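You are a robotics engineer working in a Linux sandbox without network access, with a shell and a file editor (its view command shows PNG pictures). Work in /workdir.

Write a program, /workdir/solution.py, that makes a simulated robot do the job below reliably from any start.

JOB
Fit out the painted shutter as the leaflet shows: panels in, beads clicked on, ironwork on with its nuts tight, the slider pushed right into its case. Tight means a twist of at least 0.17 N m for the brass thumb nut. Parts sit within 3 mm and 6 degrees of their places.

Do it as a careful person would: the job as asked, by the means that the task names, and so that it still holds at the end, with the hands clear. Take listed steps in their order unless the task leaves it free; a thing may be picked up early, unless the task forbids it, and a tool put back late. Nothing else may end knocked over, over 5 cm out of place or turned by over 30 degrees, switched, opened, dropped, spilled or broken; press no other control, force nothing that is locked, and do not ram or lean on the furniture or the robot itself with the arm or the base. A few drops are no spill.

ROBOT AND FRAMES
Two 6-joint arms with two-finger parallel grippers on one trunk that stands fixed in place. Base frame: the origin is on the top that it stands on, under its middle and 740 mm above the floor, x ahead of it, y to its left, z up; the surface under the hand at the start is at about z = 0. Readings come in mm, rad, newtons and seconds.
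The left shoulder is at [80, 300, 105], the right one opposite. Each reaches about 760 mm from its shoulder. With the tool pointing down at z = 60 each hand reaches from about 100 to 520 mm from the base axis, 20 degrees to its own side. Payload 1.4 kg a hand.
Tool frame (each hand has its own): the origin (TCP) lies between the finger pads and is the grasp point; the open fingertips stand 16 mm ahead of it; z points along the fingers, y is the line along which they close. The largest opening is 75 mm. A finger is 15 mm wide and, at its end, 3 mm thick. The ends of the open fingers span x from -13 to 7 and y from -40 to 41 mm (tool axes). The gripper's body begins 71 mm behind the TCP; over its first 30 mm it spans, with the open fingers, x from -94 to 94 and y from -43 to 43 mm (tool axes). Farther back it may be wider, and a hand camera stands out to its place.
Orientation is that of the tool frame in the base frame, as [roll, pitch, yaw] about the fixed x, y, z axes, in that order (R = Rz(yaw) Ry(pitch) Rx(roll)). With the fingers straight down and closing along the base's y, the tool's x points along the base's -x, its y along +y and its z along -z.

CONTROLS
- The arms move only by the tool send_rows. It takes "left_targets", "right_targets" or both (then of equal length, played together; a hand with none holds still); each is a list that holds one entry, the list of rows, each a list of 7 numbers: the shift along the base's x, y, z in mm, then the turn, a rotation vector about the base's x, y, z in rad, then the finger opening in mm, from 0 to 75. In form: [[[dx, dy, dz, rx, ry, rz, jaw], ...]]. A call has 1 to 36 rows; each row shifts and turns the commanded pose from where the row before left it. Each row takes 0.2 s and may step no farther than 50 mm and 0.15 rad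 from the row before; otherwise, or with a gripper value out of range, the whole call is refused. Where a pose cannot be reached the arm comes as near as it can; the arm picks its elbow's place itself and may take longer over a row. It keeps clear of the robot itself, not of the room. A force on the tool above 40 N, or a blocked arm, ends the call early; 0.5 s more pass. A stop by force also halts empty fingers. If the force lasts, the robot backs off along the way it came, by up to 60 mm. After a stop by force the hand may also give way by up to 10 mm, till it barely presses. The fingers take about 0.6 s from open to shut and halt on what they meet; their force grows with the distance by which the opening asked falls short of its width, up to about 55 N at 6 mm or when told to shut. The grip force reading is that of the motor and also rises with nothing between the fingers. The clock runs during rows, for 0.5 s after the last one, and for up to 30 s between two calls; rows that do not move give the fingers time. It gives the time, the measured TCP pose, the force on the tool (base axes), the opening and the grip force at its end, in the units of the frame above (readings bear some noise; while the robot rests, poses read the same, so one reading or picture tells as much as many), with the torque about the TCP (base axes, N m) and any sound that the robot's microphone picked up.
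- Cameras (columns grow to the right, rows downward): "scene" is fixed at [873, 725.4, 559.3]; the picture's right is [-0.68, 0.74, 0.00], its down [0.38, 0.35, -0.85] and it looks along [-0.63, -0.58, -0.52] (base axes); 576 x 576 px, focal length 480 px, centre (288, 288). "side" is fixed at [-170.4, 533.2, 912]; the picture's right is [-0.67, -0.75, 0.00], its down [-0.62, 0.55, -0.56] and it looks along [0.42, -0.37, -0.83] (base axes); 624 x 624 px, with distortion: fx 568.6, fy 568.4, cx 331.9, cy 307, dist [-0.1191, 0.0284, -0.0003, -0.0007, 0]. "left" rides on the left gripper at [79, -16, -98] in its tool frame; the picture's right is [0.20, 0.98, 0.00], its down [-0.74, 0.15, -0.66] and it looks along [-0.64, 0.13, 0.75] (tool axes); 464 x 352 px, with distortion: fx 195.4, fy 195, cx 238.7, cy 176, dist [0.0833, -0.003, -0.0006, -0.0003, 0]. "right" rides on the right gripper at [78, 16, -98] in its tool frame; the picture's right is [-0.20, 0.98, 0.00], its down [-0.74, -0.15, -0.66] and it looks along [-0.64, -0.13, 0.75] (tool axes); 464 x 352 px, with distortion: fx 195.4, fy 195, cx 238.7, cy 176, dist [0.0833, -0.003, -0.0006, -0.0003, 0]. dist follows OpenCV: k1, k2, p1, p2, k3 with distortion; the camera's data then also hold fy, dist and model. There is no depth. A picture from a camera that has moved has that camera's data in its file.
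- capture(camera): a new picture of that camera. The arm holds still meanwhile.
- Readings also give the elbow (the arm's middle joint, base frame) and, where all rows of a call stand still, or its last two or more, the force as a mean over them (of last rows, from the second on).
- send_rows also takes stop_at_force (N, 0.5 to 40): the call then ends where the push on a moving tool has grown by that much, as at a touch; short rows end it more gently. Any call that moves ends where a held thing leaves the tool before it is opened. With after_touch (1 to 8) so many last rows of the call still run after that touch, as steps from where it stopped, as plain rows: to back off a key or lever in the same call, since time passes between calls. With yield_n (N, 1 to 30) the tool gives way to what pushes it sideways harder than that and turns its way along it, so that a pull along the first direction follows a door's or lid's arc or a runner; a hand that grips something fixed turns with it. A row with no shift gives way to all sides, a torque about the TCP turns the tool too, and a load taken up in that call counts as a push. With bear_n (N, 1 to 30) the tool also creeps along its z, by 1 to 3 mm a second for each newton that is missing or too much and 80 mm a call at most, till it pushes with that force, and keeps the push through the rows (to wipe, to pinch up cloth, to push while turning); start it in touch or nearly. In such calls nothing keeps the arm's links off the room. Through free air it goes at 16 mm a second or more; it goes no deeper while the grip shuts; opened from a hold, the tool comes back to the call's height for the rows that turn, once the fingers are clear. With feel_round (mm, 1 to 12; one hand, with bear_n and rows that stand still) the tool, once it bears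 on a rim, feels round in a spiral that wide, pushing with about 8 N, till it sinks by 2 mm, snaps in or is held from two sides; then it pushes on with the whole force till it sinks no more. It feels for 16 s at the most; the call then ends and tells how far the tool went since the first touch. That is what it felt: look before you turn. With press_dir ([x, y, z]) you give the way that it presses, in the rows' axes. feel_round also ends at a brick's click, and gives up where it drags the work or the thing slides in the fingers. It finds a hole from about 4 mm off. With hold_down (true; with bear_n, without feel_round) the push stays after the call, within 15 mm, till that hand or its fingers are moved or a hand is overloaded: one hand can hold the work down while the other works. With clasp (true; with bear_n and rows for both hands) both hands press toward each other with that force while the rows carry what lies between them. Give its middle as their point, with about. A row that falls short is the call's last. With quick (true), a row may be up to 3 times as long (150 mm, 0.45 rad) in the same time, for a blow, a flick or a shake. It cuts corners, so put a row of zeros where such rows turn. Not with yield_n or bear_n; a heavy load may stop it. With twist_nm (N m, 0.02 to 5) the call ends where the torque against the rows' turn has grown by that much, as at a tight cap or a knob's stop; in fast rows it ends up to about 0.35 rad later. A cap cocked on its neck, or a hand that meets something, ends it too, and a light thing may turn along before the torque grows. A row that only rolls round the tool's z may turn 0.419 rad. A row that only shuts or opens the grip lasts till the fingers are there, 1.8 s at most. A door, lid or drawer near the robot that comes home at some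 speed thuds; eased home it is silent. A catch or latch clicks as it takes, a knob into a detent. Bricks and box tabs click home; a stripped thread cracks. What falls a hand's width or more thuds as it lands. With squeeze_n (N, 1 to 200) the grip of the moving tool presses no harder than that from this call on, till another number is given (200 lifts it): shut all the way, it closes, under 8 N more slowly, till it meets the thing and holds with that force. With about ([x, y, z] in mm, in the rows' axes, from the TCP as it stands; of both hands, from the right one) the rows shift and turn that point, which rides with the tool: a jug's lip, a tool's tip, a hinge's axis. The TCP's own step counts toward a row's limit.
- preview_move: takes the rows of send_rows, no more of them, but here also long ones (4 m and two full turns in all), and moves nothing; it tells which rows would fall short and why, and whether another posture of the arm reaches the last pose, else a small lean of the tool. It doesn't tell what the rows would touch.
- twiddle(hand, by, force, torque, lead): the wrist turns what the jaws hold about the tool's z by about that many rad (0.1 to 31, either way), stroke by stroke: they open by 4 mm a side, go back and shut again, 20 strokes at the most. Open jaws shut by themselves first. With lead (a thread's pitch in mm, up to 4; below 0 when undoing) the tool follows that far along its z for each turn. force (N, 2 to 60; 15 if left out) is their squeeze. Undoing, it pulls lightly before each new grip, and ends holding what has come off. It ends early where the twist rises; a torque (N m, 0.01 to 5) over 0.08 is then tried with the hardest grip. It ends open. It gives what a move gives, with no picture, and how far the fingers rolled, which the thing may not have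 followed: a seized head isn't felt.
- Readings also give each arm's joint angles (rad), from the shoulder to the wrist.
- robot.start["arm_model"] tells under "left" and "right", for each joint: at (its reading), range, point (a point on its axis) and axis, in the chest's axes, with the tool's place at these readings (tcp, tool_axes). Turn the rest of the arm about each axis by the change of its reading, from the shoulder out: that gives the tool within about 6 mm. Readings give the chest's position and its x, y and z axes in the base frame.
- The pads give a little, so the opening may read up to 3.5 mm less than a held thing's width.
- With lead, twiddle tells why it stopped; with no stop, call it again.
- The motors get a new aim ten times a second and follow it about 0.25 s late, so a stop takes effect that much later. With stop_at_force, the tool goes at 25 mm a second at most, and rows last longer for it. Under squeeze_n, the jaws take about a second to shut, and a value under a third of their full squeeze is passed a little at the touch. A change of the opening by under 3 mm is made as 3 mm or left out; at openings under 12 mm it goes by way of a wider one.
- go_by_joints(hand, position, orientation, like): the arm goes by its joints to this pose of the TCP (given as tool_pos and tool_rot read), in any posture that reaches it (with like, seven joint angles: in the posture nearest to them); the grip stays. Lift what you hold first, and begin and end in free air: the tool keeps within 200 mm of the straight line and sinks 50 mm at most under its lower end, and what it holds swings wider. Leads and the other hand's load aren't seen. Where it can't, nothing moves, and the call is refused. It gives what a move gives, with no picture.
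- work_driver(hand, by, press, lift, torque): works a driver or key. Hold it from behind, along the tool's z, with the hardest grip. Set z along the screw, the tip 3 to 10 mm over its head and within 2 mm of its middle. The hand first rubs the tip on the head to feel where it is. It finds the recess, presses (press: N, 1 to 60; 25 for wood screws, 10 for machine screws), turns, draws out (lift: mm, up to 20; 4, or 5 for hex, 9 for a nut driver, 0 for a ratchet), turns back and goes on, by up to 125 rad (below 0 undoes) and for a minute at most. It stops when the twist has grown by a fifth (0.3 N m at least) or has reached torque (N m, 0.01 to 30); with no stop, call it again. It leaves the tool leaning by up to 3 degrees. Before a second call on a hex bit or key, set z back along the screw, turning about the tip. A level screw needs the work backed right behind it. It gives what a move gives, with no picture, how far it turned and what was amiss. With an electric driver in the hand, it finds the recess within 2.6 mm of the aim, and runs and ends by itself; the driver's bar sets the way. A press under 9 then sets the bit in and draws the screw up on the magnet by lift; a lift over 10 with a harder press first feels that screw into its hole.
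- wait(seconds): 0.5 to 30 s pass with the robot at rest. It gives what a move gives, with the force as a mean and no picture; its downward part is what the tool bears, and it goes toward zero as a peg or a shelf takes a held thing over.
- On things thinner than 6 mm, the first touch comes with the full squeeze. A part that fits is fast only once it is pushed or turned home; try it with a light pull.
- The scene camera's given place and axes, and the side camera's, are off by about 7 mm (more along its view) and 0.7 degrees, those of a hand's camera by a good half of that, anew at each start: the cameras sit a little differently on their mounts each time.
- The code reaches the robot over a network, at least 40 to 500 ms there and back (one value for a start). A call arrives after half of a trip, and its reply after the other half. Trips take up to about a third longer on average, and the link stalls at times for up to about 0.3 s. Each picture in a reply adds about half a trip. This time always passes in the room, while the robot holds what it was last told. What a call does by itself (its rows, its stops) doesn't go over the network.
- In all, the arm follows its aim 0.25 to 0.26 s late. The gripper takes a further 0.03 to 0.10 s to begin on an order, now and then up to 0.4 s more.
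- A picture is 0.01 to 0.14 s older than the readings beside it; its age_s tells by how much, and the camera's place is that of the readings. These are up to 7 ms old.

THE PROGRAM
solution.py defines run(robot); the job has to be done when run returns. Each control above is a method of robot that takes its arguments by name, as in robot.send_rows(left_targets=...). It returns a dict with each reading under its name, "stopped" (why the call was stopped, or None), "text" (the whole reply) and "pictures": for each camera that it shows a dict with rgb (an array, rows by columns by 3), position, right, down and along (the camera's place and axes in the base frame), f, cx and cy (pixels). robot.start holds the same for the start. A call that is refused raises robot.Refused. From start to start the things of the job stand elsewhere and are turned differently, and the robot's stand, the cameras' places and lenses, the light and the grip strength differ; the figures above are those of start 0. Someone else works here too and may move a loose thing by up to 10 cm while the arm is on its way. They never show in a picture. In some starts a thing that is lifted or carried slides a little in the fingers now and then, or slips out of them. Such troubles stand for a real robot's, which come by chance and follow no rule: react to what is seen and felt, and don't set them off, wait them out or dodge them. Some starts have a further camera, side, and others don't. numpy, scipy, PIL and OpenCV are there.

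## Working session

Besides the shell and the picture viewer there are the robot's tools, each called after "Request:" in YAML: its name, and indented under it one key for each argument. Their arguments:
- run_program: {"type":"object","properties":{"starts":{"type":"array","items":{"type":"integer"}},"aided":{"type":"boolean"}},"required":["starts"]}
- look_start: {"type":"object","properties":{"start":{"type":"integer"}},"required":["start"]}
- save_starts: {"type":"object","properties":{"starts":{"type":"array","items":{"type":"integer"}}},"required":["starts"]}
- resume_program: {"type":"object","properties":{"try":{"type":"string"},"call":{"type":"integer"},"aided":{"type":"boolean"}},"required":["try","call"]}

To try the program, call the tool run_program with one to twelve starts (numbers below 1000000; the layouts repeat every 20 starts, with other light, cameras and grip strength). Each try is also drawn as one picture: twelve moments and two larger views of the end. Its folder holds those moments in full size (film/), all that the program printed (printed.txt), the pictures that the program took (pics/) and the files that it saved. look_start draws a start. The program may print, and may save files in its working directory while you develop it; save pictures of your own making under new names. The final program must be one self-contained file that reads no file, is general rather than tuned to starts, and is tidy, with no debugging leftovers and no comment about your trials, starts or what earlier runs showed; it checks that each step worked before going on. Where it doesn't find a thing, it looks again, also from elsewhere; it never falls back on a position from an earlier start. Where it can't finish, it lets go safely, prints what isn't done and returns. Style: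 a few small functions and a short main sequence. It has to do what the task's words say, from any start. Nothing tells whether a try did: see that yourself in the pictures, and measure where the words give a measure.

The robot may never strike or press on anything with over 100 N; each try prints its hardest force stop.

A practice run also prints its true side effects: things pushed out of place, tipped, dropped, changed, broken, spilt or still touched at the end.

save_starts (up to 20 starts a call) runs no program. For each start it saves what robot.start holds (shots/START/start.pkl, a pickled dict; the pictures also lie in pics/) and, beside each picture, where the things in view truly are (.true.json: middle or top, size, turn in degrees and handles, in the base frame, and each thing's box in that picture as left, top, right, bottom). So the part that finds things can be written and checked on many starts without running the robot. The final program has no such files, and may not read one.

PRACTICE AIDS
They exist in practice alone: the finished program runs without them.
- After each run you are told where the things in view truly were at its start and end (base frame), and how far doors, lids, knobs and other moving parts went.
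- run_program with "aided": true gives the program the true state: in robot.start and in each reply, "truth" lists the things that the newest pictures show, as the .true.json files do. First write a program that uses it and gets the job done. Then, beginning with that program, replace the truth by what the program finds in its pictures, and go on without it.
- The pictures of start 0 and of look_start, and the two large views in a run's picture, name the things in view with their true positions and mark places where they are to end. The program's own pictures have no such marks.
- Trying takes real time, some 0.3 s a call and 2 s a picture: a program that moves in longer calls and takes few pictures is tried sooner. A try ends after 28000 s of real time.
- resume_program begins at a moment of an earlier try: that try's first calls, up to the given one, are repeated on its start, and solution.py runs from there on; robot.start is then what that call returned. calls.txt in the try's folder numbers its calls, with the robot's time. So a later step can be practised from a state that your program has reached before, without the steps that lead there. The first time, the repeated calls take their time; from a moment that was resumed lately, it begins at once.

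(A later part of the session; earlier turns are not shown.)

```bash
cd /workdir && ls -la . src exp runs && wc -l src/*.py exp/*.py
```

```text
.:
total 98592
drwxr-xr-x  9 agent agent      4096 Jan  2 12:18 .
drwxr-xr-x 22 root  root       4096 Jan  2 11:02 ..
-rw-r--r--  1 agent agent 100830076 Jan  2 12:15 ba.pkl
-rw-r--r--  1 agent agent      4234 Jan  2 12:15 ba.py
-rw-r--r--  1 agent agent      2266 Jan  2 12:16 cal.py
-rw-r--r--  1 agent agent      1105 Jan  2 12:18 col.py
drwxr-xr-x  2 agent agent      4096 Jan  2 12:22 exp
-rw-r--r--  1 agent agent      2785 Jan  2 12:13 fing.pkl
-rw-r--r--  1 agent agent      3633 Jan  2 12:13 fing.py
-rw-r--r--  1 agent agent      3747 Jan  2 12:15 geo.py
-rw-r--r--  1 agent agent      1397 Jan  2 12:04 kin0.py
-rw-r--r--  1 agent agent      1330 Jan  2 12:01 lay.py
-rw-r--r--  1 agent agent      1277 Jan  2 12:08 lg.py
-rw-r--r--  1 agent agent      1159 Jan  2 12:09 ortho.py
drwxr-xr-x  2 agent agent      4096 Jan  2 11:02 pics
drwxr-xr-x  4 agent agent      4096 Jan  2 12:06 runs
drwxr-xr-x 22 agent agent      4096 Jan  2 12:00 shots
-rw-r--r--  1 agent agent     35247 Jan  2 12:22 solution.py
drwxr-xr-x  2 agent agent      4096 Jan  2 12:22 src
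drwxr-xr-x  3 agent agent      4096 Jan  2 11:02 start0
-rw-r--r--  1 agent agent       732 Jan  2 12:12 t1.py
drwxr-xr-x  2 agent agent      4096 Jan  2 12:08 v

exp:
total 24
drwxr-xr-x 2 agent agent 4096 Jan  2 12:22 .
drwxr-xr-x 9 agent agent 4096 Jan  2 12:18 ..
-rw-r--r-- 1 agent agent 3518 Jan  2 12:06 base.py
-rw-r--r-- 1 agent agent  835 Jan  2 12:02 e1.py
-rw-r--r-- 1 agent agent 1811 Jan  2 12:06 e2.py
-rw-r--r-- 1 agent agent  865 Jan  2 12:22 e3.py

runs:
total 16
drwxr-xr-x 4 agent agent 4096 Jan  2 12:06 .
drwxr-xr-x 9 agent agent 4096 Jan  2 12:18 ..
drwxr-xr-x 4 agent agent 4096 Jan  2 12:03 002_start4
drwxr-xr-x 4 agent agent 4096 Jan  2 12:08 003_start4

src:
total 56
drwxr-xr-x 2 agent agent  4096 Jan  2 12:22 .
drwxr-xr-x 9 agent agent  4096 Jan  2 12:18 ..
-rw-r--r-- 1 agent agent  8017 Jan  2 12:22 a_model.py
-rw-r--r-- 1 agent agent 15662 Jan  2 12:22 b_vision.py
-rw-r--r-- 1 agent agent 10130 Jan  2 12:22 c_arm.py
-rw-r--r-- 1 agent agent   573 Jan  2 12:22 dev.py
-rw-r--r-- 1 agent agent  6531 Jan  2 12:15 vis0.py
  186 src/a_model.py
  299 src/b_vision.py
  189 src/c_arm.py
   19 src/dev.py
   92 src/vis0.py
   71 exp/base.py
   15 exp/e1.py
   24 exp/e2.py
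   12 exp/e3.py
  907 total
```

```bash
cd /workdir && cat src/a_model.py src/b_vision.py
```

```text
"""Fits out the painted shutter: panels, beads, ironwork, nuts and slider.

All poses are 4 x 4 matrices in mm, in shutter axes: the origin lies on the bench under the shutter's
middle, x points toward the hinge side, z up. A part's own origin is the middle of its underside, with
x along its length. The hand cameras fit edge models of the shutter and the parts to each picture;
every such fit also refines a model of the arm's errors.
"""
import itertools

import cv2
import numpy as np
from numpy.linalg import inv, norm
from scipy.spatial import ConvexHull
from scipy.spatial.transform import Rotation

# ---------------------------------------------------------------- poses


def shift(x, y, z):
    T = np.eye(4)
    T[:3, 3] = x, y, z
    return T


def turn(axis, angle):
    T, i, j = np.eye(4), (axis + 1) % 3, (axis + 2) % 3
    T[i, i] = T[j, j] = np.cos(angle)
    T[j, i], T[i, j] = np.sin(angle), -np.sin(angle)
    return T


def spot(x, y, z, degrees=0):
    return shift(x, y, z) @ turn(2, np.radians(degrees))


def from_vector(d):
    T = shift(*d[:3])
    T[:3, :3] = cv2.Rodrigues(np.array(d[3:], float))[0]
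    return T


def to_vector(T):
    return np.r_[T[:3, 3], Rotation.from_matrix(T[:3, :3]).as_rotvec()]


def carry(T, points):
    return np.asarray(points) @ T[:3, :3].T + T[:3, 3]


def unit(v):
    return v / np.maximum(norm(v, axis=-1, keepdims=True), 1e-9)


def spread(mm, degrees):
    """Standard deviations of a pose, as six numbers."""
    return np.r_[np.broadcast_to(mm, 3), np.radians(np.broadcast_to(degrees, 3))]


def heading(T):
    return np.degrees(np.arctan2(T[1, 0], T[0, 0]))


# ---------------------------------------------------------------- shapes

ANY, RED, PLY, TEAL, ORANGE, BLACK, BRASS, STEEL, BENCH = range(9)
# Weighted log brightness, log red / green and log blue / green of each material.
COLOURS = np.array([[2.05, .17, -.27], [1.98, .60, -.32], [2.20, .16, -.34], [2.18, -.40, -.03],
                    [2.02, .60, -.60], [1.72, .06, -.06], [1.95, .33, -1.2], [2.05, .08, -.10],
                    [2.05, .18, -.26]])
BOARD, TOP, PLATE = 9.0, 36.5, 3.0    # heights of the board, of the shutter's face and of an iron plate


def box(xs, ys, zs):
    return np.array(list(itertools.product(xs, ys, zs)), float)


def rod(a, b, radius, sides=16):
    axis = unit(np.subtract(b, a))
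    u = unit(np.cross(axis, (0, 1, 0) if abs(axis[1]) < .9 else (1, 0, 0)))
    t = np.arange(sides) * 2 * np.pi / sides
    ring = radius * (1 + 3.3 / sides ** 2) * (np.outer(np.cos(t), u) + np.outer(np.sin(t), np.cross(axis, u)))
    return np.vstack([ring + a, ring + b])


class Shape:
    """Convex solids, each (corners, material), and upright holes, each (x, y, radius), in its plate."""

    def __init__(self, solids, holes=()):
        self.solids, self.holes = solids, holes
        self.corners = np.vstack([corners for corners, _ in solids])
        self.materials = np.array([material for _, material in solids])
        planes, first, ends, faces = [], [], [], []
        for corners, _ in solids:
            hull = ConvexHull(corners)
            sides, face = np.unique(hull.equations.round(4) + 0., axis=0, return_inverse=True)
            first.append(sum(map(len, planes)))
            planes.append(sides)
            face = face.ravel() + first[-1]
            for (f, k), g in np.ndenumerate(hull.neighbors):
                if g > f and face[f] != face[g]:
                    ends.append(corners[np.delete(hull.simplices[f], k)])
                    faces.append((face[f], face[g]))
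        self.planes, self.first = np.vstack(planes), np.array(first)
        self.ends, self.faces = np.array(ends), np.array(faces)
        self.radius = norm(self.corners, axis=1).max()

    def hit(self, eye, rays):
        """Multiple of each ray at which it first meets the shape, and the material there."""
        slope = (rays @ self.planes[:, :3].T + 1e-12).astype(np.float32)
        t = -(self.planes[:, :3] @ eye + self.planes[:, 3]).astype(np.float32) / slope
        enter = np.maximum.reduceat(np.where(slope < 0, t, -1e9), self.first, 1)
        leave = np.minimum.reduceat(np.where(slope > 0, t, 1e9), self.first, 1)
        enter[(enter > leave) | (enter < 0)] = 1e9
        return enter.min(1), self.materials[enter.argmin(1)]

    def distance(self, points):
        heights = (points @ self.planes[:, :3].T + self.planes[:, 3]).astype(np.float32)
        return np.maximum.reduceat(heights, self.first, 1).min(1)


STUDS = [(88.3, 125), (88.3, -125), (-93, 175), (-93, 15), (-93, -45)]
PINS = [(88.3, 151), (88.3, 99), (88.3, -99), (88.3, -151), (-77, -165), (-109, -165)]


def shutter_shape():
    """The frame with its rebates, tongues, studs and pins, on its board on the bench."""
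    solids = []
    for zs, x, y in (((TOP - 10, TOP), 46, 55.8), ((BOARD, TOP - 10), 37.4, 47.4)):
        solids += [(box((s * x, s * 125), (-200, 200), zs), RED) for s in (1, -1)]
        solids += [(box((-x, x), ys, zs), RED) for ys in ((-200, -85 - y), (y - 85, 85 - y), (85 + y, 200))]
    for middle, s in itertools.product((85, -85), (1, -1)):
        solids += [(box((s * 47.6, s * 52.4), (middle - 58.5, middle + 58.5), (TOP, TOP + 4.8)), PLY),
                   (box((-29.7, 29.7), (middle + s * 57.6, middle + s * 62.4), (TOP, TOP + 4.8)), PLY),
                   (box((s * 85, s * 137), (2 * middle, 2.5 * middle), (BOARD, BOARD + 10)), PLY)]
    solids += [(rod((x, y, TOP), (x, y, TOP + 13.5), 2.7, 8), STEEL) for x, y in STUDS]
    solids += [(rod((x, y, TOP), (x, y, TOP + 6.6), 2.1, 8), STEEL) for x, y in PINS]
    return Shape(solids + [(box((-149.7, 229.2), (-449, 449), (0, BOARD)), PLY),
                           (box((-900, 900), (-1500, 1500), (-50, 0)), BENCH)])


def bead_shape(length):
    return Shape([(box((.4 - length / 2, length / 2 - .4), (-8.55, 8.55), (.6, 13.1)), TEAL)])


BOW = [(-57, 0, 6), (-40, 0, 25), (-20, 0, 36.8), (20, 0, 36.8), (40, 0, 25), (57, 0, 6)]
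SHUTTER = shutter_shape()
SHAPES = {
    "panel": Shape([(box((-54.9, 54.9), (-45, 45), (1.2, 9.3)), ORANGE),
                    (box((-30, 30), (-20.2, 20.2), (9.3, 20.5)), ORANGE)]),
    "long bead": bead_shape(138),
    "short bead": bead_shape(80),
    "hinge": Shape([(box((-36, 36), (-37, 22), (0, PLATE)), BLACK),
                    (rod((-25, 29.6, 7.6), (25, 29.6, 7.6), 7.3), BLACK)],
                   [(0, -14.8, 3.6), (26, -14.8, 3), (-26, -14.8, 3)]),
    "case": Shape([(box((-84, 84), (-22, 22), (0, 3.4)), BLACK),
                   (box((-29, 84), (-8.6, 8.6), (3.4, 18)), BLACK)],
                  [(-69, 0, 3.7), (51, 16, 3.1), (51, -16, 3.1)]),
    "handle": Shape([(box((s * 52, s * 95), (-13, 13), (0, PLATE)), BLACK) for s in (1, -1)]
                    + [(rod(a, b, 5.1, 12), BLACK) for a, b in zip(BOW, BOW[1:])],
                    [(80, 0, 3.6), (-80, 0, 3.6)]),
    "nut": Shape([(rod((0, 0, 8), (0, 0, 19.6), 11.7, 24), BRASS), (rod((0, 0, 0), (0, 0, 8), 7.5), BRASS)]),
    "slider": Shape([(box((-62, 62), (-5, 5), (0, 10)), STEEL),
                     (np.vstack([rod((-41.5, 0, 20.7), (-41.5, 0, 31), 7.8),
                                 rod((-41.5, 0, 31), (-41.5, 0, 33.6), 5.2)]), BRASS)]),
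}
# The leaflet's steps, in order: each kind of part with its places.
STEPS = {
    "panel": [spot(0, y, TOP - 10, 90) for y in (85, -85)],
    "long bead": [spot(x, y, TOP, 90) for y in (85, -85) for x in (50, -50)],
    "short bead": [spot(0, y, TOP) for y in (-145, -25, 25, 145)],
    "hinge": [spot(103.1, y, TOP, -90) for y in (-125, 125)],
    "case": [spot(-93, -114, TOP, -90)],
    "handle": [spot(-93, 95, TOP, -90)],
    "nut": [spot(x, y, TOP + PLATE) for x, y in STUDS],
    "slider": [spot(-93, -158.5, TOP + 3.8, -90)],
}


class Part:
    """A part where it is believed to be; a held part's pose is relative to the tool."""

    def __init__(self, kind, pose, score=0.):
        self.kind, self.shape, self.pose, self.score = kind, SHAPES[kind], pose, score
        self.fitted = False


# ---------------------------------------------------------------- pictures


def tint(rgb):
    """Colours in the terms of COLOURS."""
    v = np.log(np.maximum(rgb, 0) + 8)
    return np.stack([.45 * v.mean(-1), v[..., 0] - v[..., 1], v[..., 2] - v[..., 1]], -1)


class View:
    """A picture with its lens, its camera's pose and a mask of the pixels that show the room."""

    def __init__(self, picture):
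        self.rgb = picture["rgb"].astype(np.float32)
        self.focal = np.array([picture["f"], picture.get("fy", picture["f"])])
        self.centre = np.array([picture["cx"], picture["cy"]]) - .5
        self.lens = np.array(picture.get("dist", np.zeros(5)))
        self.pose = shift(*picture["position"])
        axes = np.array([picture["right"], picture["down"], picture["along"]]).T
        self.pose[:3, :3] = Rotation.from_matrix(axes).as_matrix()
        self.free = np.zeros(self.rgb.shape[:2], bool)
        self.free[2:-2, 2:-2] = True

    def pixels(self, points):
        """Where points, given in the camera's axes, are seen."""
        x, y = (np.clip(points[..., i] / np.maximum(points[..., 2], 1), -2, 2) for i in (0, 1))
        r, k = x * x + y * y, self.lens
        scale = 1 + r * (k[0] + k[1] * r)
        return self.centre + self.focal * np.stack([x * scale + 2 * k[2] * x * y + k[3] * (r + 2 * x * x),
                                                    y * scale + 2 * k[3] * x * y + k[2] * (r + 2 * y * y)], -1)

    def normals(self, points, tangents):
        """Normals of edges in the picture, and the pixels that these edges move per mm along each axis."""
        normal = unit(self.pixels(points + .1 * unit(tangents)) - self.pixels(points))[:, ::-1] * (1, -1)
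        moves = [((self.pixels(points + d) - self.pixels(points - d)) * normal).sum(1) for d in np.eye(3) / 2]
        return normal, np.stack(moves, 1)

    def shows(self, pixels):
        i = np.rint(pixels).astype(int)
        return self.free[i[..., 1].clip(0, self.free.shape[0] - 1), i[..., 0].clip(0, self.free.shape[1] - 1)]

    def colours(self, pixels):
        u = pixels.astype(np.float32)
        return cv2.remap(self.rgb, u[..., 0], u[..., 1], cv2.INTER_CUBIC, borderMode=cv2.BORDER_REPLICATE)


def cast(scene, rays):
    """First hits of rays from the camera in a scene of (shape, pose in the camera's axes)."""
    depth, material = np.full(len(rays), 1e9), np.full(len(rays), ANY)
    for shape, pose in scene:
        some = np.flatnonzero(norm(np.cross(unit(rays), pose[:3, 3]), axis=1) < shape.radius)
        if len(some):
            t, m = shape.hit(inv(pose)[:3, 3], rays[some] @ pose[:3, :3])
            nearer = t < depth[some]
            depth[some[nearer]], material[some[nearer]] = t[nearer], m[nearer]
    return depth, material


def edge_points(shape, eye, focal):
    """Points with tangents, about 3 pixels apart, on the edges and hole rims that face the eye."""
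    front = (shape.planes[:, :3] @ eye + shape.planes[:, 3] > 0)[shape.faces]
    sharp = shape.planes[shape.faces, :3].prod(1).sum(1) < .6
    a, b = shape.ends[(front[:, 0] != front[:, 1]) | (front[:, 0] & sharp)].transpose(1, 0, 2)
    sight = (a + b) / 2 - eye
    counts = np.ceil(norm(np.cross(b - a, unit(sight)), axis=1) * focal / norm(sight, axis=1) / 3)
    counts = counts.astype(int).clip(1, 150)
    edge = np.repeat(np.arange(len(counts)), counts)
    t = (np.arange(len(edge)) - (np.cumsum(counts) - counts)[edge] + .5) / counts[edge]
    points, tangents = [a[edge] + (b - a)[edge] * t[:, None]], [(b - a)[edge]]
    for x, y, radius in shape.holes:
        angle = np.arctan2(eye[1] - y, eye[0] - x) + np.radians([-50, -25, 0, 25, 50, 130, 155, 180, 205, 230])
        out = np.c_[np.cos(angle), np.sin(angle), 0 * angle]
        points.append(radius * out + np.repeat([(x, y, PLATE), (x, y, 0)], 5, 0))
        tangents.append(np.cross(out, (0, 0, 1)))
    return np.vstack(points), np.vstack(tangents), np.arange(sum(map(len, points))) >= len(edge)


def outline(view, shape, pose, scene):
    """Visible points of a shape's edges between unlike materials, in the camera's axes."""
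    points, tangents, rim = edge_points(shape, inv(pose)[:3, 3], view.focal[0])
    points, tangents = carry(pose, points), tangents @ pose[:3, :3].T
    keep = view.shows(view.pixels(points)) & (points[:, 2] > 20)
    points, tangents, rim = points[keep], tangents[keep], rim[keep]
    normal, moves = view.normals(points, tangents)
    aside = .25 * moves / np.maximum((moves ** 2).sum(1, keepdims=True), 1e-9)
    (t0, m0), (t1, m1) = cast(scene, points - aside), cast(scene, points + aside)
    hidden_by = (1 - np.minimum(t0, t1)) * norm(points, axis=1)
    keep = np.where(rim, hidden_by < 8, (hidden_by < 1.2) & (m0 != m1))
    sides = np.where(rim[:, None], (ANY, BLACK), np.c_[m0, m1])
    return points[keep], normal[keep], moves[keep], sides[keep]


def find_edges(view, pixels, normal, sides, reach):
    """Offset along each normal to the edge that best parts the expected materials, and its merit."""
    if not len(pixels):
        return np.zeros(0), np.zeros(0)
    steps = np.arange(-reach - 2.5, reach + 2.6, .5)
    line, along = pixels[:, None] + steps[:, None] * normal[:, None], normal[:, None, ::-1] * (1, -1)
    rgb = sum(view.colours(line + k * along) for k in (-1, 0, 1)) / 3
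    slope = norm(rgb[:, 2:] - rgb[:, :-2], axis=-1)
    slope = (slope[:, :-2] + 2 * slope[:, 1:-1] + slope[:, 2:]) / 4
    before, here, after = slope[:, 2:-4], slope[:, 3:-3], slope[:, 4:-2]
    colour, steps = tint(rgb), steps[5:-5]
    change, due = colour[:, 9:-1] - colour[:, 1:-9], (COLOURS[sides[:, 1]] - COLOURS[sides[:, 0]])[:, None]
    merit = ((change * due).sum(-1) / np.maximum(norm(due, axis=-1), .3) ** 2).clip(0, 1)
    merit *= (unit(change) * unit(due)).sum(-1)
    vague = np.isin(sides, (ANY, STEEL))
    merit[vague.any(1)] = (norm(change, axis=-1) / .4).clip(0, .8)[vague.any(1)]
    dark = (sides == (ANY, BLACK)).all(1)
    merit[dark] = (-change[dark, :, 0] / .25).clip(0, 1)
    for k, seen in enumerate((colour[:, 1:-9], colour[:, 9:-1])):
        off = norm((seen - COLOURS[sides[:, k], None])[..., 1:], axis=-1)
        merit *= np.where(vague[:, k, None], 1, np.exp(-(off / np.where(sides[:, k, None] == BRASS, 1.4, .7)) ** 2))
    merit *= (here >= before) & (here > after) & view.shows(line[:, 5:-5])
    merit *= np.minimum(here / 6, 1)
    best = np.arange(len(pixels)), (merit * np.exp(-.4 * (steps / reach) ** 2)).argmax(1)
    fine = .25 * (before - after)[best] / np.minimum((before - 2 * here + after)[best], -1e-6)
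    return steps[best[1]] + fine.clip(-.5, .5), np.where(merit[best] > .2, merit[best], 0)


def edge_terms(view, shape, pose, scene, reach):
    """Normal equations for a small move of a shape in the camera's axes, and how well each edge point fits."""
    points, normal, moves, sides = outline(view, shape, pose, scene)
    offset, merit = find_edges(view, view.pixels(points), normal, sides, reach)
    jacobian = np.c_[moves, np.cross(points, moves)]
    weight = merit / (1 + (offset / max(reach / 3, .7)) ** 2) * np.where((sides == BENCH).any(1), .3, 1)
    agreement = np.minimum(merit / .5, 1) * np.exp(-(offset / 1.5) ** 2)
    return jacobian.T @ (jacobian * weight[:, None]), jacobian.T @ (weight * offset), agreement


def adjoint(T):
    """Turns a small move in T's own axes into one in the axes that T is given in."""
    R = T[:3, :3]
    return np.block([[R, np.cross(T[:3, 3], R.T).T], [np.zeros((3, 3)), R]])


def fit_view(view, doubt, parts, part=None, part_doubt=None, mount=None, reaches=(5, 3, 2, 2)):
    """Refines the camera's pose (given its covariance; None holds it) and one part's pose by their edges.

    With a mount (the camera's pose in the tool) that part is a held one. Returns the camera's new
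    covariance, and the agreement of the shutter's edge points.
    """
    first_view, first_part = view.pose, part.pose if part else np.eye(4)
    prior = np.zeros((12, 12))
    prior[:6, :6] = np.eye(6) * 1e12 if doubt is None else inv(doubt)
    prior[6:, 6:] = np.eye(6) if part is None else np.diag(part_doubt ** -2.)
    others, agreement = [p for p in parts if p is not part], np.zeros(0)
    for reach in reaches:
        back = inv(view.pose)
        scene = [(SHUTTER, back)] + [(p.shape, back @ p.pose) for p in others]
        known = [] if doubt is None else [0] + [i + 1 for i, p in enumerate(others) if p.fitted]
        if part:
            scene.append((part.shape, (back if mount is None else inv(mount)) @ part.pose))
        H = prior.copy()
        g = -prior @ np.r_[to_vector(inv(first_view) @ view.pose),
                           to_vector(inv(first_part) @ part.pose) if part else np.zeros(6)]
        for i in known:
            h, b, fits = edge_terms(view, *scene[i], scene, reach)
            H[:6, :6] += h
            g[:6] -= b
            agreement = fits if i == 0 else agreement
        if part:
            h, b, fits = edge_terms(view, *scene[-1], scene, reach)
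            link = np.hstack([-np.eye(6) * (mount is None), adjoint(scene[-1][1])])
            H += link.T @ h @ link
            g += link.T @ b
            part.score, part.seen = fits.sum() / (len(fits) + 3), len(fits)
        step = np.linalg.solve(H, g)
        view.pose = view.pose @ from_vector(step[:6])
        if part:
            part.pose = part.pose @ from_vector(step[6:])
    return inv(H)[:6, :6], agreement


# ---------------------------------------------------------------- finding things


def ramp(value, zero, one):
    return ((value - zero) / (one - zero)).clip(0, 1)


def likeness(colour, material):
    """From 0 to 1: how much each colour looks like the material."""
    light, red, blue = np.moveaxis(colour, -1, 0)
    if material == TEAL:
        return ramp(red, 0, -.2)
    if material == RED:
        return ramp(red, .25, .4) * ramp(blue, -.55, -.45)
    if material == ORANGE:
        return ramp(red, .3, .45) * ramp(blue, -.25, -.4)
    if material == BRASS:
        return ramp(blue, -.5, -.75) * ramp(red, .62, .5)
    neutral = ramp(blue, -.22, -.13) * ramp(abs(red - .05), .25, .15)
    return neutral if material == STEEL else neutral * ramp(light, 2.2, 2.05)


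def top_view(view, middle, half, z, cell):
    """Colours of a square of the level z from above, where they are seen, and the square's corner."""
    corner = np.subtract(middle, half)
    xs, ys = (corner[i] + np.arange(0, 2 * half, cell) for i in (0, 1))
    grid = np.stack([*np.meshgrid(xs, ys), np.full((len(ys), len(xs)), z)], -1)
    pixels = view.pixels(carry(inv(view.pose), grid))
    return tint(view.colours(pixels)), view.shows(pixels), corner


def stencil(boxes, degrees, cell, rim):
    """+1 inside boxes (x0, x1, y0, y1) turned by an angle, -1 in a band around them, each summing to one."""
    half = int((np.abs(boxes).reshape(-1, 2, 2).max(2) ** 2).sum(1).max() ** .5 / cell + rim / cell + 2)
    steps = np.arange(-half, half + 1) * cell
    x, y, _ = np.moveaxis(carry(spot(0, 0, 0, -degrees), np.stack(np.broadcast_arrays(steps, steps[:, None], 0), -1)), -1, 0)
    gap = np.min([np.max([x0 - x, x - x1, y0 - y, y - y1], 0) for x0, x1, y0, y1 in boxes], 0)
    inside, band = gap < 0, (gap > rim / 3) & (gap < rim)
    return (inside / inside.sum() - band / band.sum()).astype(np.float32)


def best_matches(image, boxes, angles, cell, rim, least, most):
    """Peaks (score, x, y, degrees) of the match between a top view and the boxes, best first."""
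    image = image.astype(np.float32)
    scores = np.array([cv2.filter2D(image, -1, stencil(boxes, a, cell, rim), borderType=cv2.BORDER_CONSTANT)
                       for a in angles])
    best = scores.max(0)
    peaks = np.argwhere((best > least) & (best >= cv2.dilate(best, np.ones((11, 11)))))
    return sorted(((best[r, c], c * cell, r * cell, angles[scores[:, r, c].argmax()]) for r, c in peaks))[::-1][:most]


FRAME_BOXES = [(46, 125, -200, 200), (-125, -46, -200, 200), (-46, 46, -200, -141), (-46, 46, -29, 29),
               (-46, 46, 141, 200)]
# For each kind: its colour, the height and boxes of its plan, and the turn in degrees after which the plan repeats.
PLANS = {"panel": (ORANGE, 8, [(-55, 55, -45, 45)], 180),
         "long bead": (TEAL, 8, [(-69, 69, -9, 9)], 180),
         "short bead": (TEAL, 8, [(-40, 40, -9, 9)], 180),
         "hinge": (BLACK, 3, [(-36, 36, -37, 22), (-25, 25, 22, 37)], 90),
         "case": (BLACK, 3, [(-84, 84, -22, 22)], 180),
         "handle": (BLACK, 2, [(-95, -52, -13, 13), (52, 95, -13, 13)], 180),
         "nut": (BRASS, 13, [(-12, 12, -8, 8), (-8, 8, -12, 12)], 10),
         "slider": (STEEL, 8, [(-62, 62, -5, 5)], 180)}
TWO_WAY = ("panel", "long bead", "short bead", "handle", "nut")    # alike after half a turn


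def shutter_match(views, middle, half, angles):
    """The score and pose of the red frame that best explains the views."""
    image = 0
    for view in views:
        colour, seen, corner = top_view(view, middle, half, TOP, 3)
        red = likeness(colour, RED)
        image = image + seen * (red - (1 - red) * ramp(colour[..., 2], -.2, -.3) * ramp(colour[..., 0], 1.9, 2.1))
    found = best_matches(image / len(views), FRAME_BOXES, angles, 3, 24, 0, 1) or [(0, half, half, 0)]
    score, x, y, degrees = found[0]
    return score, spot(corner[0] + x, corner[1] + y, 0, degrees)


def ground(pose):
    """Height of the surface under a pose."""
    x, y = pose[:2, 3]
    return TOP if abs(x) < 125 and abs(y) < 200 else BOARD if -150 < x < 229 and abs(y) < 449 else 0.


def lying_doubt(part):
    """How uncertain a loose part's pose is: across an edge it may lie aslant."""
    feet = carry(part.pose, part.shape.corners * (1, 1, 0))
    level = len({ground(shift(*foot)) for foot in feet}) == 1
    return spread((8, 8, .4), (.3, .3, 8)) if level else spread((8, 8, 4), (6, 6, 8))


def detect(view, kind, middle, half, others=()):
    """Loose parts of one kind that the view shows in a square, best first."""
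    material, height, boxes, period = PLANS[kind]
    colour, seen, corner = top_view(view, middle, half, BOARD + height, 2)
    image = likeness(colour, material) * seen
    found = []
    if image.sum() < 30:
        return found
    for _, x, y, degrees in best_matches(image, boxes, range(0, 360 if kind == "hinge" else period, 10), 2, 12, .25, 8):
        for extra in [0] if kind in TWO_WAY else range(0, 360, period):
            pose = spot(corner[0] + x, corner[1] + y, 0, degrees + extra)
            level = ground(pose)
            pose[:3, 3] += (view.pose[:3, 3] - pose[:3, 3]) * (level - BOARD) / (view.pose[2, 3] - BOARD - height)
            pose[2, 3] = level
            part = Part(kind, pose)
            fit_view(view, None, others, part, lying_doubt(part), reaches=(8, 5, 3, 2, 2))
            part.score *= inside_score(view, part)
            found.append(part)
    return sorted(found, key=lambda p: -p.score)


def inside_score(view, part):
    """From 0 to 1: whether the part's body has its colour and enough of it is in view."""
    mix = np.random.default_rng(0)
    score = 1.
    for material in set(part.shape.materials):
        points = np.vstack([mix.dirichlet(np.full(len(corners), 1.5 / len(corners)), 60) @ corners
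                            for corners, m in part.shape.solids if m == material])
        pixels = view.pixels(carry(inv(view.pose) @ part.pose, points))
        seen = view.shows(pixels)
        like = likeness(tint(view.colours(pixels[None])[0]), material)
        score *= ramp(seen.mean(), .2, .7) * ramp((like * seen).sum() / (seen.sum() + 1), .1, .3 if material == STEEL else .6)
    return score
```

```bash
cd /workdir && cat src/c_arm.py src/dev.py exp/e3.py lg.py lay.py
```

```text
# ---------------------------------------------------------------- arms

DOWN = np.diag([-1., 1, -1, 1])                        # the tool with its fingers straight down
FLANGE = shift(-44, 0, -166.25) @ DOWN                 # the tool as seen from the wrist
LOW = np.array([-2.4, -1.5, -1.24, -3.05, -1.5, -2.04])
HIGH = np.array([2.4, 2.0, 1.45, -.05, 1.5, 2.04])
# The left hand's finger outlines as its camera sees them, each from its root outside over the tip to the inside.
FINGERS = np.array([[[5.3, -25.7, -59.5], [5.4, -25.6, -54.7], [5.3, -8.1, -12.7], [4.9, -3.5, 14.1],
                     [4.6, -.8, 16.3], [-11.4, -.4, 9.3], [-50.5, -2.8, -35.5]],
                    [[3.3, 24.5, -65.6], [5.0, 22.6, -49.4], [5.3, 6.9, -12.4], [5.1, 2.0, 15.3],
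                     [3.9, 0, 16.0], [-6.6, -1.5, 12.4], [-49.4, 1.7, -32.4]]])
# Errors of an arm: its foot, joint zeros, sag, the tool's seat, and what holds near the last look alone.
ERRORS = np.r_[spread((15, 15, 5), (1, 1, 3)), np.radians([2.5] * 5 + [.8] * 5), spread(1, .3), spread(.8, .2)]
LOCAL = slice(22, 28)


def forward(a):
    """The tool's pose, from the arm's foot, at joint angles a."""
    return (turn(2, a[0]) @ shift(20, 0, 105) @ turn(1, a[1]) @ shift(0, 0, 264) @ turn(1, a[2]) @ shift(245, 0, 60)
            @ turn(1, a[3]) @ shift(0, 0, -74) @ turn(0, a[4]) @ turn(2, a[5]) @ FLANGE)


def inverse(tool):
    """Joint angles for a tool pose given from the arm's foot; out of reach the elbow is past its limit."""
    wrist, forearm = tool @ inv(FLANGE), np.hypot(245, 60)
    swing = np.arctan2(wrist[1, 3], wrist[0, 3])
    wrist = turn(2, -swing) @ wrist
    pitch = np.arctan2(wrist[0, 2], wrist[2, 2])
    r, z = wrist[0, 3] - 20 + 74 * np.sin(pitch), wrist[2, 3] - 105 + 74 * np.cos(pitch)
    bend = np.arccos(np.clip((r * r + z * z - 264 ** 2 - forearm ** 2) / (2 * 264 * forearm), -1, 1))
    shoulder = np.arctan2(r, z) - np.arctan2(forearm * np.sin(bend), 264 + forearm * np.cos(bend))
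    elbow = bend - np.arctan2(245, 60)
    return np.array([swing, shoulder, elbow, pitch - shoulder - elbow, -np.arcsin(np.clip(wrist[1, 2], -1, 1)),
                     np.arctan2(wrist[1, 0], wrist[1, 1])])


def slack(a):
    """How far, in rad, joint angles are from their nearest limit."""
    return min((a - LOW).min(), (HIGH - a).min())


def between(A, B, t):
    T = shift(*(A[:3, 3] + t * (B[:3, 3] - A[:3, 3])))
    T[:3, :3] = A[:3, :3] @ from_vector(t * to_vector(inv(A) @ B))[:3, :3]
    return T


class Arm:
    """One arm with its hand camera. Its methods take and give true poses, in shutter axes."""

    def __init__(self, robot, name):
        self.robot, self.name, self.side = robot, name, 1 if name == "left" else -1
        self.foot = shift(60, 300 * self.side, 0)           # in the robot's axes
        self.stand = self.foot                              # in shutter axes, once the shutter is found
        self.errors, self.doubt = np.zeros(len(ERRORS)), np.diag(ERRORS ** 2)
        self.reply, self.jaw, self.held = robot.start, 75., None
        self.command = self.looked_from = self.reading()
        self.mount = self.given_mount = inv(self.foot @ self.command) @ View(robot.start["pictures"][name]).pose

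    def read(self, what):
        return self.reply[f"{self.name}_{what}"]

    def reading(self):
        T = shift(*self.read("tool_pos"))
        T[:3, :3] = Rotation.from_euler("xyz", self.read("tool_rot")).as_matrix()
        return inv(self.foot) @ T

    def true(self, reading, errors=None):
        """Where the tool is when it reads so."""
        e, a = self.errors if errors is None else errors, inverse(reading)
        upper, fore, hand = np.sin(a[1]), np.cos(a[1] + a[2]), np.sin(a[1:4].sum())
        sag = [0, e[11] * upper + e[12] * fore, e[13] * fore, e[14] * hand, e[15] * np.sin(a[4]), 0]
        bent = forward(a + np.r_[0, e[6:11]] + sag) @ inv(forward(a)) @ reading
        return self.stand @ from_vector(e[:6]) @ bent @ from_vector(e[16:22] + e[LOCAL])

    def tool(self):
        return self.true(self.reading())

    def aim(self, goal):
        """The reading at which the tool is at the goal."""
        reading = inv(self.stand @ from_vector(self.errors[:6])) @ goal
        for _ in range(3):
            reading = reading @ inv(self.true(reading)) @ goal
        return reading

    def call(self, control, **arguments):
        self.reply = getattr(self.robot, control)(**arguments)
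        return self.reply

    def play(self, commands, jaw=None, rest=0, **options):
        """Sends commanded poses, filling in rows where they lie far apart. Returns why it stopped early."""
        self.jaw = self.jaw if jaw is None else float(min(jaw, 75))
        poses = [self.command]
        for goal in commands:
            step, start = to_vector(inv(poses[-1]) @ goal), poses[-1]
            count = int(max(norm(step[:3]) / 40, norm(step[3:]) / .14)) + 1
            poses += [between(start, goal, (k + 1) / count) for k in range(count)]
        poses += poses[-1:] * rest
        rows = [[*map(float, B[:3, 3] - A[:3, 3]), *map(float, to_vector(B @ inv(A))[3:]), self.jaw]
                for A, B in zip(poses, poses[1:])]
        for first in range(0, len(rows), 36):
            self.call("send_rows", **{self.name + "_targets": [rows[first:first + 36]]}, **options)
            if self.reply["stopped"] or "out of reach" in self.reply["text"]:
                self.command = self.reading()
                return self.reply["stopped"] or "out of reach"
        self.command = poses[-1]
        return None

    def swing(self, angles, **options):
        """Goes by the joints through a list of joint angles."""
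        angles = [inverse(self.command).clip(LOW, HIGH)] + list(angles)
        path = []
        for a, b in zip(angles, angles[1:]):
            count = int(max(np.abs(b - a).max() / .12, norm(forward(a)[:3, 3] - forward(b)[:3, 3]) / 35)) + 1
            path += [forward(a + (b - a) * (k + 1) / count) for k in range(count)]
        return self.play(path, **options)

    def fingers(self, width):
        return (FINGERS + np.array([[[0, -width / 2, 0]], [[0, width / 2, 0]]])) * (1, self.side, 1)

    def capture(self):
        """A picture that knows the arm's reading and the hand's opening."""
        view = View(self.robot.capture(camera=self.name)["pictures"][self.name])
        view.reading, view.width = inv(self.foot) @ view.pose @ inv(self.given_mount), self.read("gripper_width")
        return view

    def mask_hand(self, view):
        hand = np.zeros(view.free.shape, np.uint8)
        for u in view.pixels(carry(inv(self.mount), self.fingers(view.width))):
            cv2.fillPoly(hand, [np.rint(np.vstack([u, (u[-1, 0], 400), (u[0, 0], 400)])).astype(np.int32)], 1)
        hand[int(u[-1, 1]) - 15:] = 1
        view.free &= cv2.dilate(hand, np.ones((7, 7))) == 0

    def calibrate_mount(self, views):
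        """Finds the camera's true place on the hand from the open fingers' outlines."""
        ends = self.fingers(75)
        edge = np.repeat(range(6), (6, 25, 14, 1, 4, 25))
        t = np.concatenate([(np.arange(n) + .5) / n for n in np.bincount(edge)])[:, None]
        points = (ends[:, edge] * (1 - t) + ends[:, edge + 1] * t).reshape(-1, 3)
        tangents = ((ends[:, edge + 1] - ends[:, edge]) * np.array([-1, 1])[:, None, None] * self.side).reshape(-1, 3)
        sides, prior = np.tile((ANY, BLACK), (len(points), 1)), np.diag(spread((3, 3, 6), .4) ** -2)

        def seen(d):
            back = inv(self.given_mount @ from_vector(d))
            return carry(back, points), *views[0].normals(carry(back, points), tangents @ back[:3, :3].T)

        def contrast(d):
            there, normal, _ = seen(d)
            pixels = views[0].pixels(there) + np.array([-3, 3])[:, None, None] * normal
            return sum(-np.diff(tint(view.colours(pixels))[..., 0], axis=0).clip(-.2, 0).mean() for view in views)

        d = max((np.r_[xyz, 0, 0, 0.] for xyz in box(range(-9, 10, 3), range(-9, 10, 3), range(-20, 21, 4))), key=contrast)
        for reach in (8, 6, 4, 3, 2, 2):
            there, normal, moves = seen(d)
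            jacobian, H, g = -np.c_[moves, np.cross(there, moves)], prior.copy(), -prior @ d
            for view in views:
                offset, merit = find_edges(view, view.pixels(there), normal, sides, reach)
                weight = 4 / len(views) * merit / (1 + (4 * offset / reach) ** 2)
                H += jacobian.T @ (jacobian * weight[:, None])
                g += jacobian.T @ (weight * offset)
            d = d + np.linalg.solve(H, g)
        self.mount = self.given_mount @ from_vector(d)

    def expect(self, view):
        """Sets the view's pose by the arm's model; what was local to the last look fades with distance."""
        keep = .9 * np.exp(-norm(to_vector(inv(self.looked_from) @ view.reading) * (1, 1, 1, 200, 200, 200)) / 60)
        self.errors[LOCAL] *= keep
        self.doubt[LOCAL] *= keep
        self.doubt[:, LOCAL] *= keep
        self.doubt[LOCAL, LOCAL] += np.diag(ERRORS[LOCAL] ** 2) * (1 - keep ** 2)
        self.looked_from = view.reading
        view.pose = self.true(view.reading) @ self.mount

    def learn(self, view, parts, guess=None, **fit):
        """Fits a view and folds the camera pose that it shows into the arm's errors, as a Kalman filter."""
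        expected = self.true(view.reading) @ self.mount
        jacobian = np.array([to_vector(inv(expected) @ self.true(view.reading, self.errors + d) @ self.mount)
                             for d in np.eye(len(ERRORS)) * 1e-5]).T / 1e-5
        before = jacobian @ self.doubt @ jacobian.T
        view.pose = expected if guess is None else guess
        after, agreement = fit_view(view, before, parts, **fit)
        gain, errors = self.doubt @ jacobian.T @ inv(before), self.errors
        for _ in range(3):
            miss = to_vector(inv(self.true(view.reading) @ self.mount) @ view.pose)
            self.errors = errors + gain @ (miss + jacobian @ (self.errors - errors))
        self.doubt = self.doubt - gain @ (before - after) @ gain.T
        return agreement




# ======== DEV
import pickle, time
np.set_printoptions(precision=1,suppress=True,linewidth=160)
LOG=[]
class Rec:
    def __init__(s,robot):
        s.r=robot; s.Refused=robot.Refused; s.start=robot.start; s.truth=robot.start.get('truth'); s.n=0
        LOG.append(('start',{},robot.start))
    def __getattr__(s,n):
        def f(**k):
            r=getattr(s.r,n)(**k); LOG.append((n,k,r)); s.truth=r.get('truth',s.truth); s.n+=1
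            return r
        return f
def run(robot):
    R=Rec(robot)
    try: main(R)
    finally: pickle.dump(LOG,open('log.pkl','wb'))
def main(R):
    for name in ('left','right'):
        arm=Arm(R,name);s=arm.side
        arm.swing([inverse(turn(2,s*1.2)@shift(300,0,170)@turn(1,-.15)@DOWN)])
    for name in ('left','right'):
        arm=Arm(R,name);s=arm.side
        arm.call('wait',seconds=.5);arm.command=arm.reading()
        for az,r,z,tilt,roll,jaw in [(60,330,200,15,0,0),(20,330,200,15,0,0),(-20,330,200,15,0,0),(-55,330,200,15,0,0),(-55,250,150,0,0,75),(-75,210,150,0,90,75),(-35,210,150,0,-90,75),(0,210,150,0,90,0),(25,210,150,0,-90,0),(60,210,150,0,90,0)]:
            a=inverse(turn(2,np.radians(s*az))@shift(r,0,z)@turn(2,np.radians(s*roll))@turn(1,-np.radians(tilt))@DOWN)
            print(name,az,round(slack(a),2),arm.swing([a],jaw=jaw,rest=1),end='; ');arm.capture()
        arm.swing([inverse(turn(2,s*1.2)@shift(300,0,170)@turn(1,-.15)@DOWN)])
    R.capture(camera='scene')
import pickle,cv2,numpy as np,glob
def load(run):
    d=glob.glob(f'/workdir/runs/{run:03d}_*')[0]
    L=pickle.load(open(d+'/log.pkl','rb'));out=[]
    for n,k,r in L:
        if 'left_tool_pos' in r:last=r
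        if n=='capture':
            out.append((k['camera'],r['pictures'][k['camera']],last))
    return out
def sheet(ims,path,cols=4,s=1,labels=None,flip=True):
    t=[]
    for i,im in enumerate(ims):
        im=np.ascontiguousarray(im[::-1,::-1,::-1] if flip else im[:,:,::-1])
        if s!=1: im=cv2.resize(im,None,fx=s,fy=s,interpolation=cv2.INTER_CUBIC if s>1 else cv2.INTER_AREA)
        cv2.putText(im,str(labels[i] if labels else i),(5,22),0,.7,(0,255,255),2);t.append(im)
    while len(t)%cols:t.append(t[0]*0)
    cv2.imwrite(path,np.vstack([np.hstack(t[k:k+cols]) for k in range(0,len(t),cols)]))
def crops(items,path,cols=3,size=(640,480),gam=.65):
    t=[]
    for im,x,y,w in items:
        im=im[::-1,::-1,::-1];h=w*size[1]/size[0];s=size[0]/w
        c=cv2.warpAffine(np.ascontiguousarray(im),np.array([[s,0,-s*(x-w/2)],[0,s,-s*(y-h/2)]]),size,flags=cv2.INTER_CUBIC)
        t.append((255*(c/255.)**gam).astype(np.uint8))
    while len(t)%cols:t.append(t[0]*0)
    cv2.imwrite(path,np.vstack([np.hstack(t[k:k+cols]) for k in range(0,len(t),cols)]))
import glob,json,collections,numpy as np,cv2
def truth(i):
    th={}
    for f in glob.glob(f'shots/{i}/pics/*.true.json'):
        for t in json.load(open(f))['things']:
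            th[(t['name'],tuple(t['centre']))]=t
    return list(th.values())
if __name__=='__main__':
  tiles=[]
  for i in range(20):
    T=truth(i)
    S=0.34
    im=np.full((240,520,3),255,np.uint8)
    P=lambda x,y:(int(260-y*S),int(220-x*S))
    for y in (300,-300):
        cv2.circle(im,P(60,y),5,(0,0,0),-1); cv2.circle(im,P(60,y),int(500*S),(200,200,200),1)
    for t in T:
        c=np.array(t['centre'][:2]);a=np.radians(t['yaw']);R=np.array([[np.cos(a),-np.sin(a)],[np.sin(a),np.cos(a)]])
        q=[c+R@(np.array(t['size'][:2])*k/2) for k in np.array([[1,1],[1,-1],[-1,-1],[-1,1]])]
        col={'ora':(0,120,255),'bla':(0,0,0),'lon':(200,200,0),'sho':(200,200,0),'tow':(120,120,120),'bra':(0,200,200)}[t['name'][:3]]
        cv2.polylines(im,[np.array([P(*p) for p in q])],True,col,1)
    cv2.putText(im,str(i),(5,20),0,.7,(0,0,255),2);cv2.rectangle(im,(0,0),(519,239),(0,0,0))
    tiles.append(im)
    print(i,[(int(t['centre'][0]),int(t['centre'][1]),int(t['yaw'])) for t in T if t['name'][:3] in('lon','bra','tow')], [t['tilt'] for t in T if t['tilt']])
  cv2.imwrite('v/lay.png',np.vstack([np.hstack(tiles[k:k+4]) for k in range(0,20,4)]))
```

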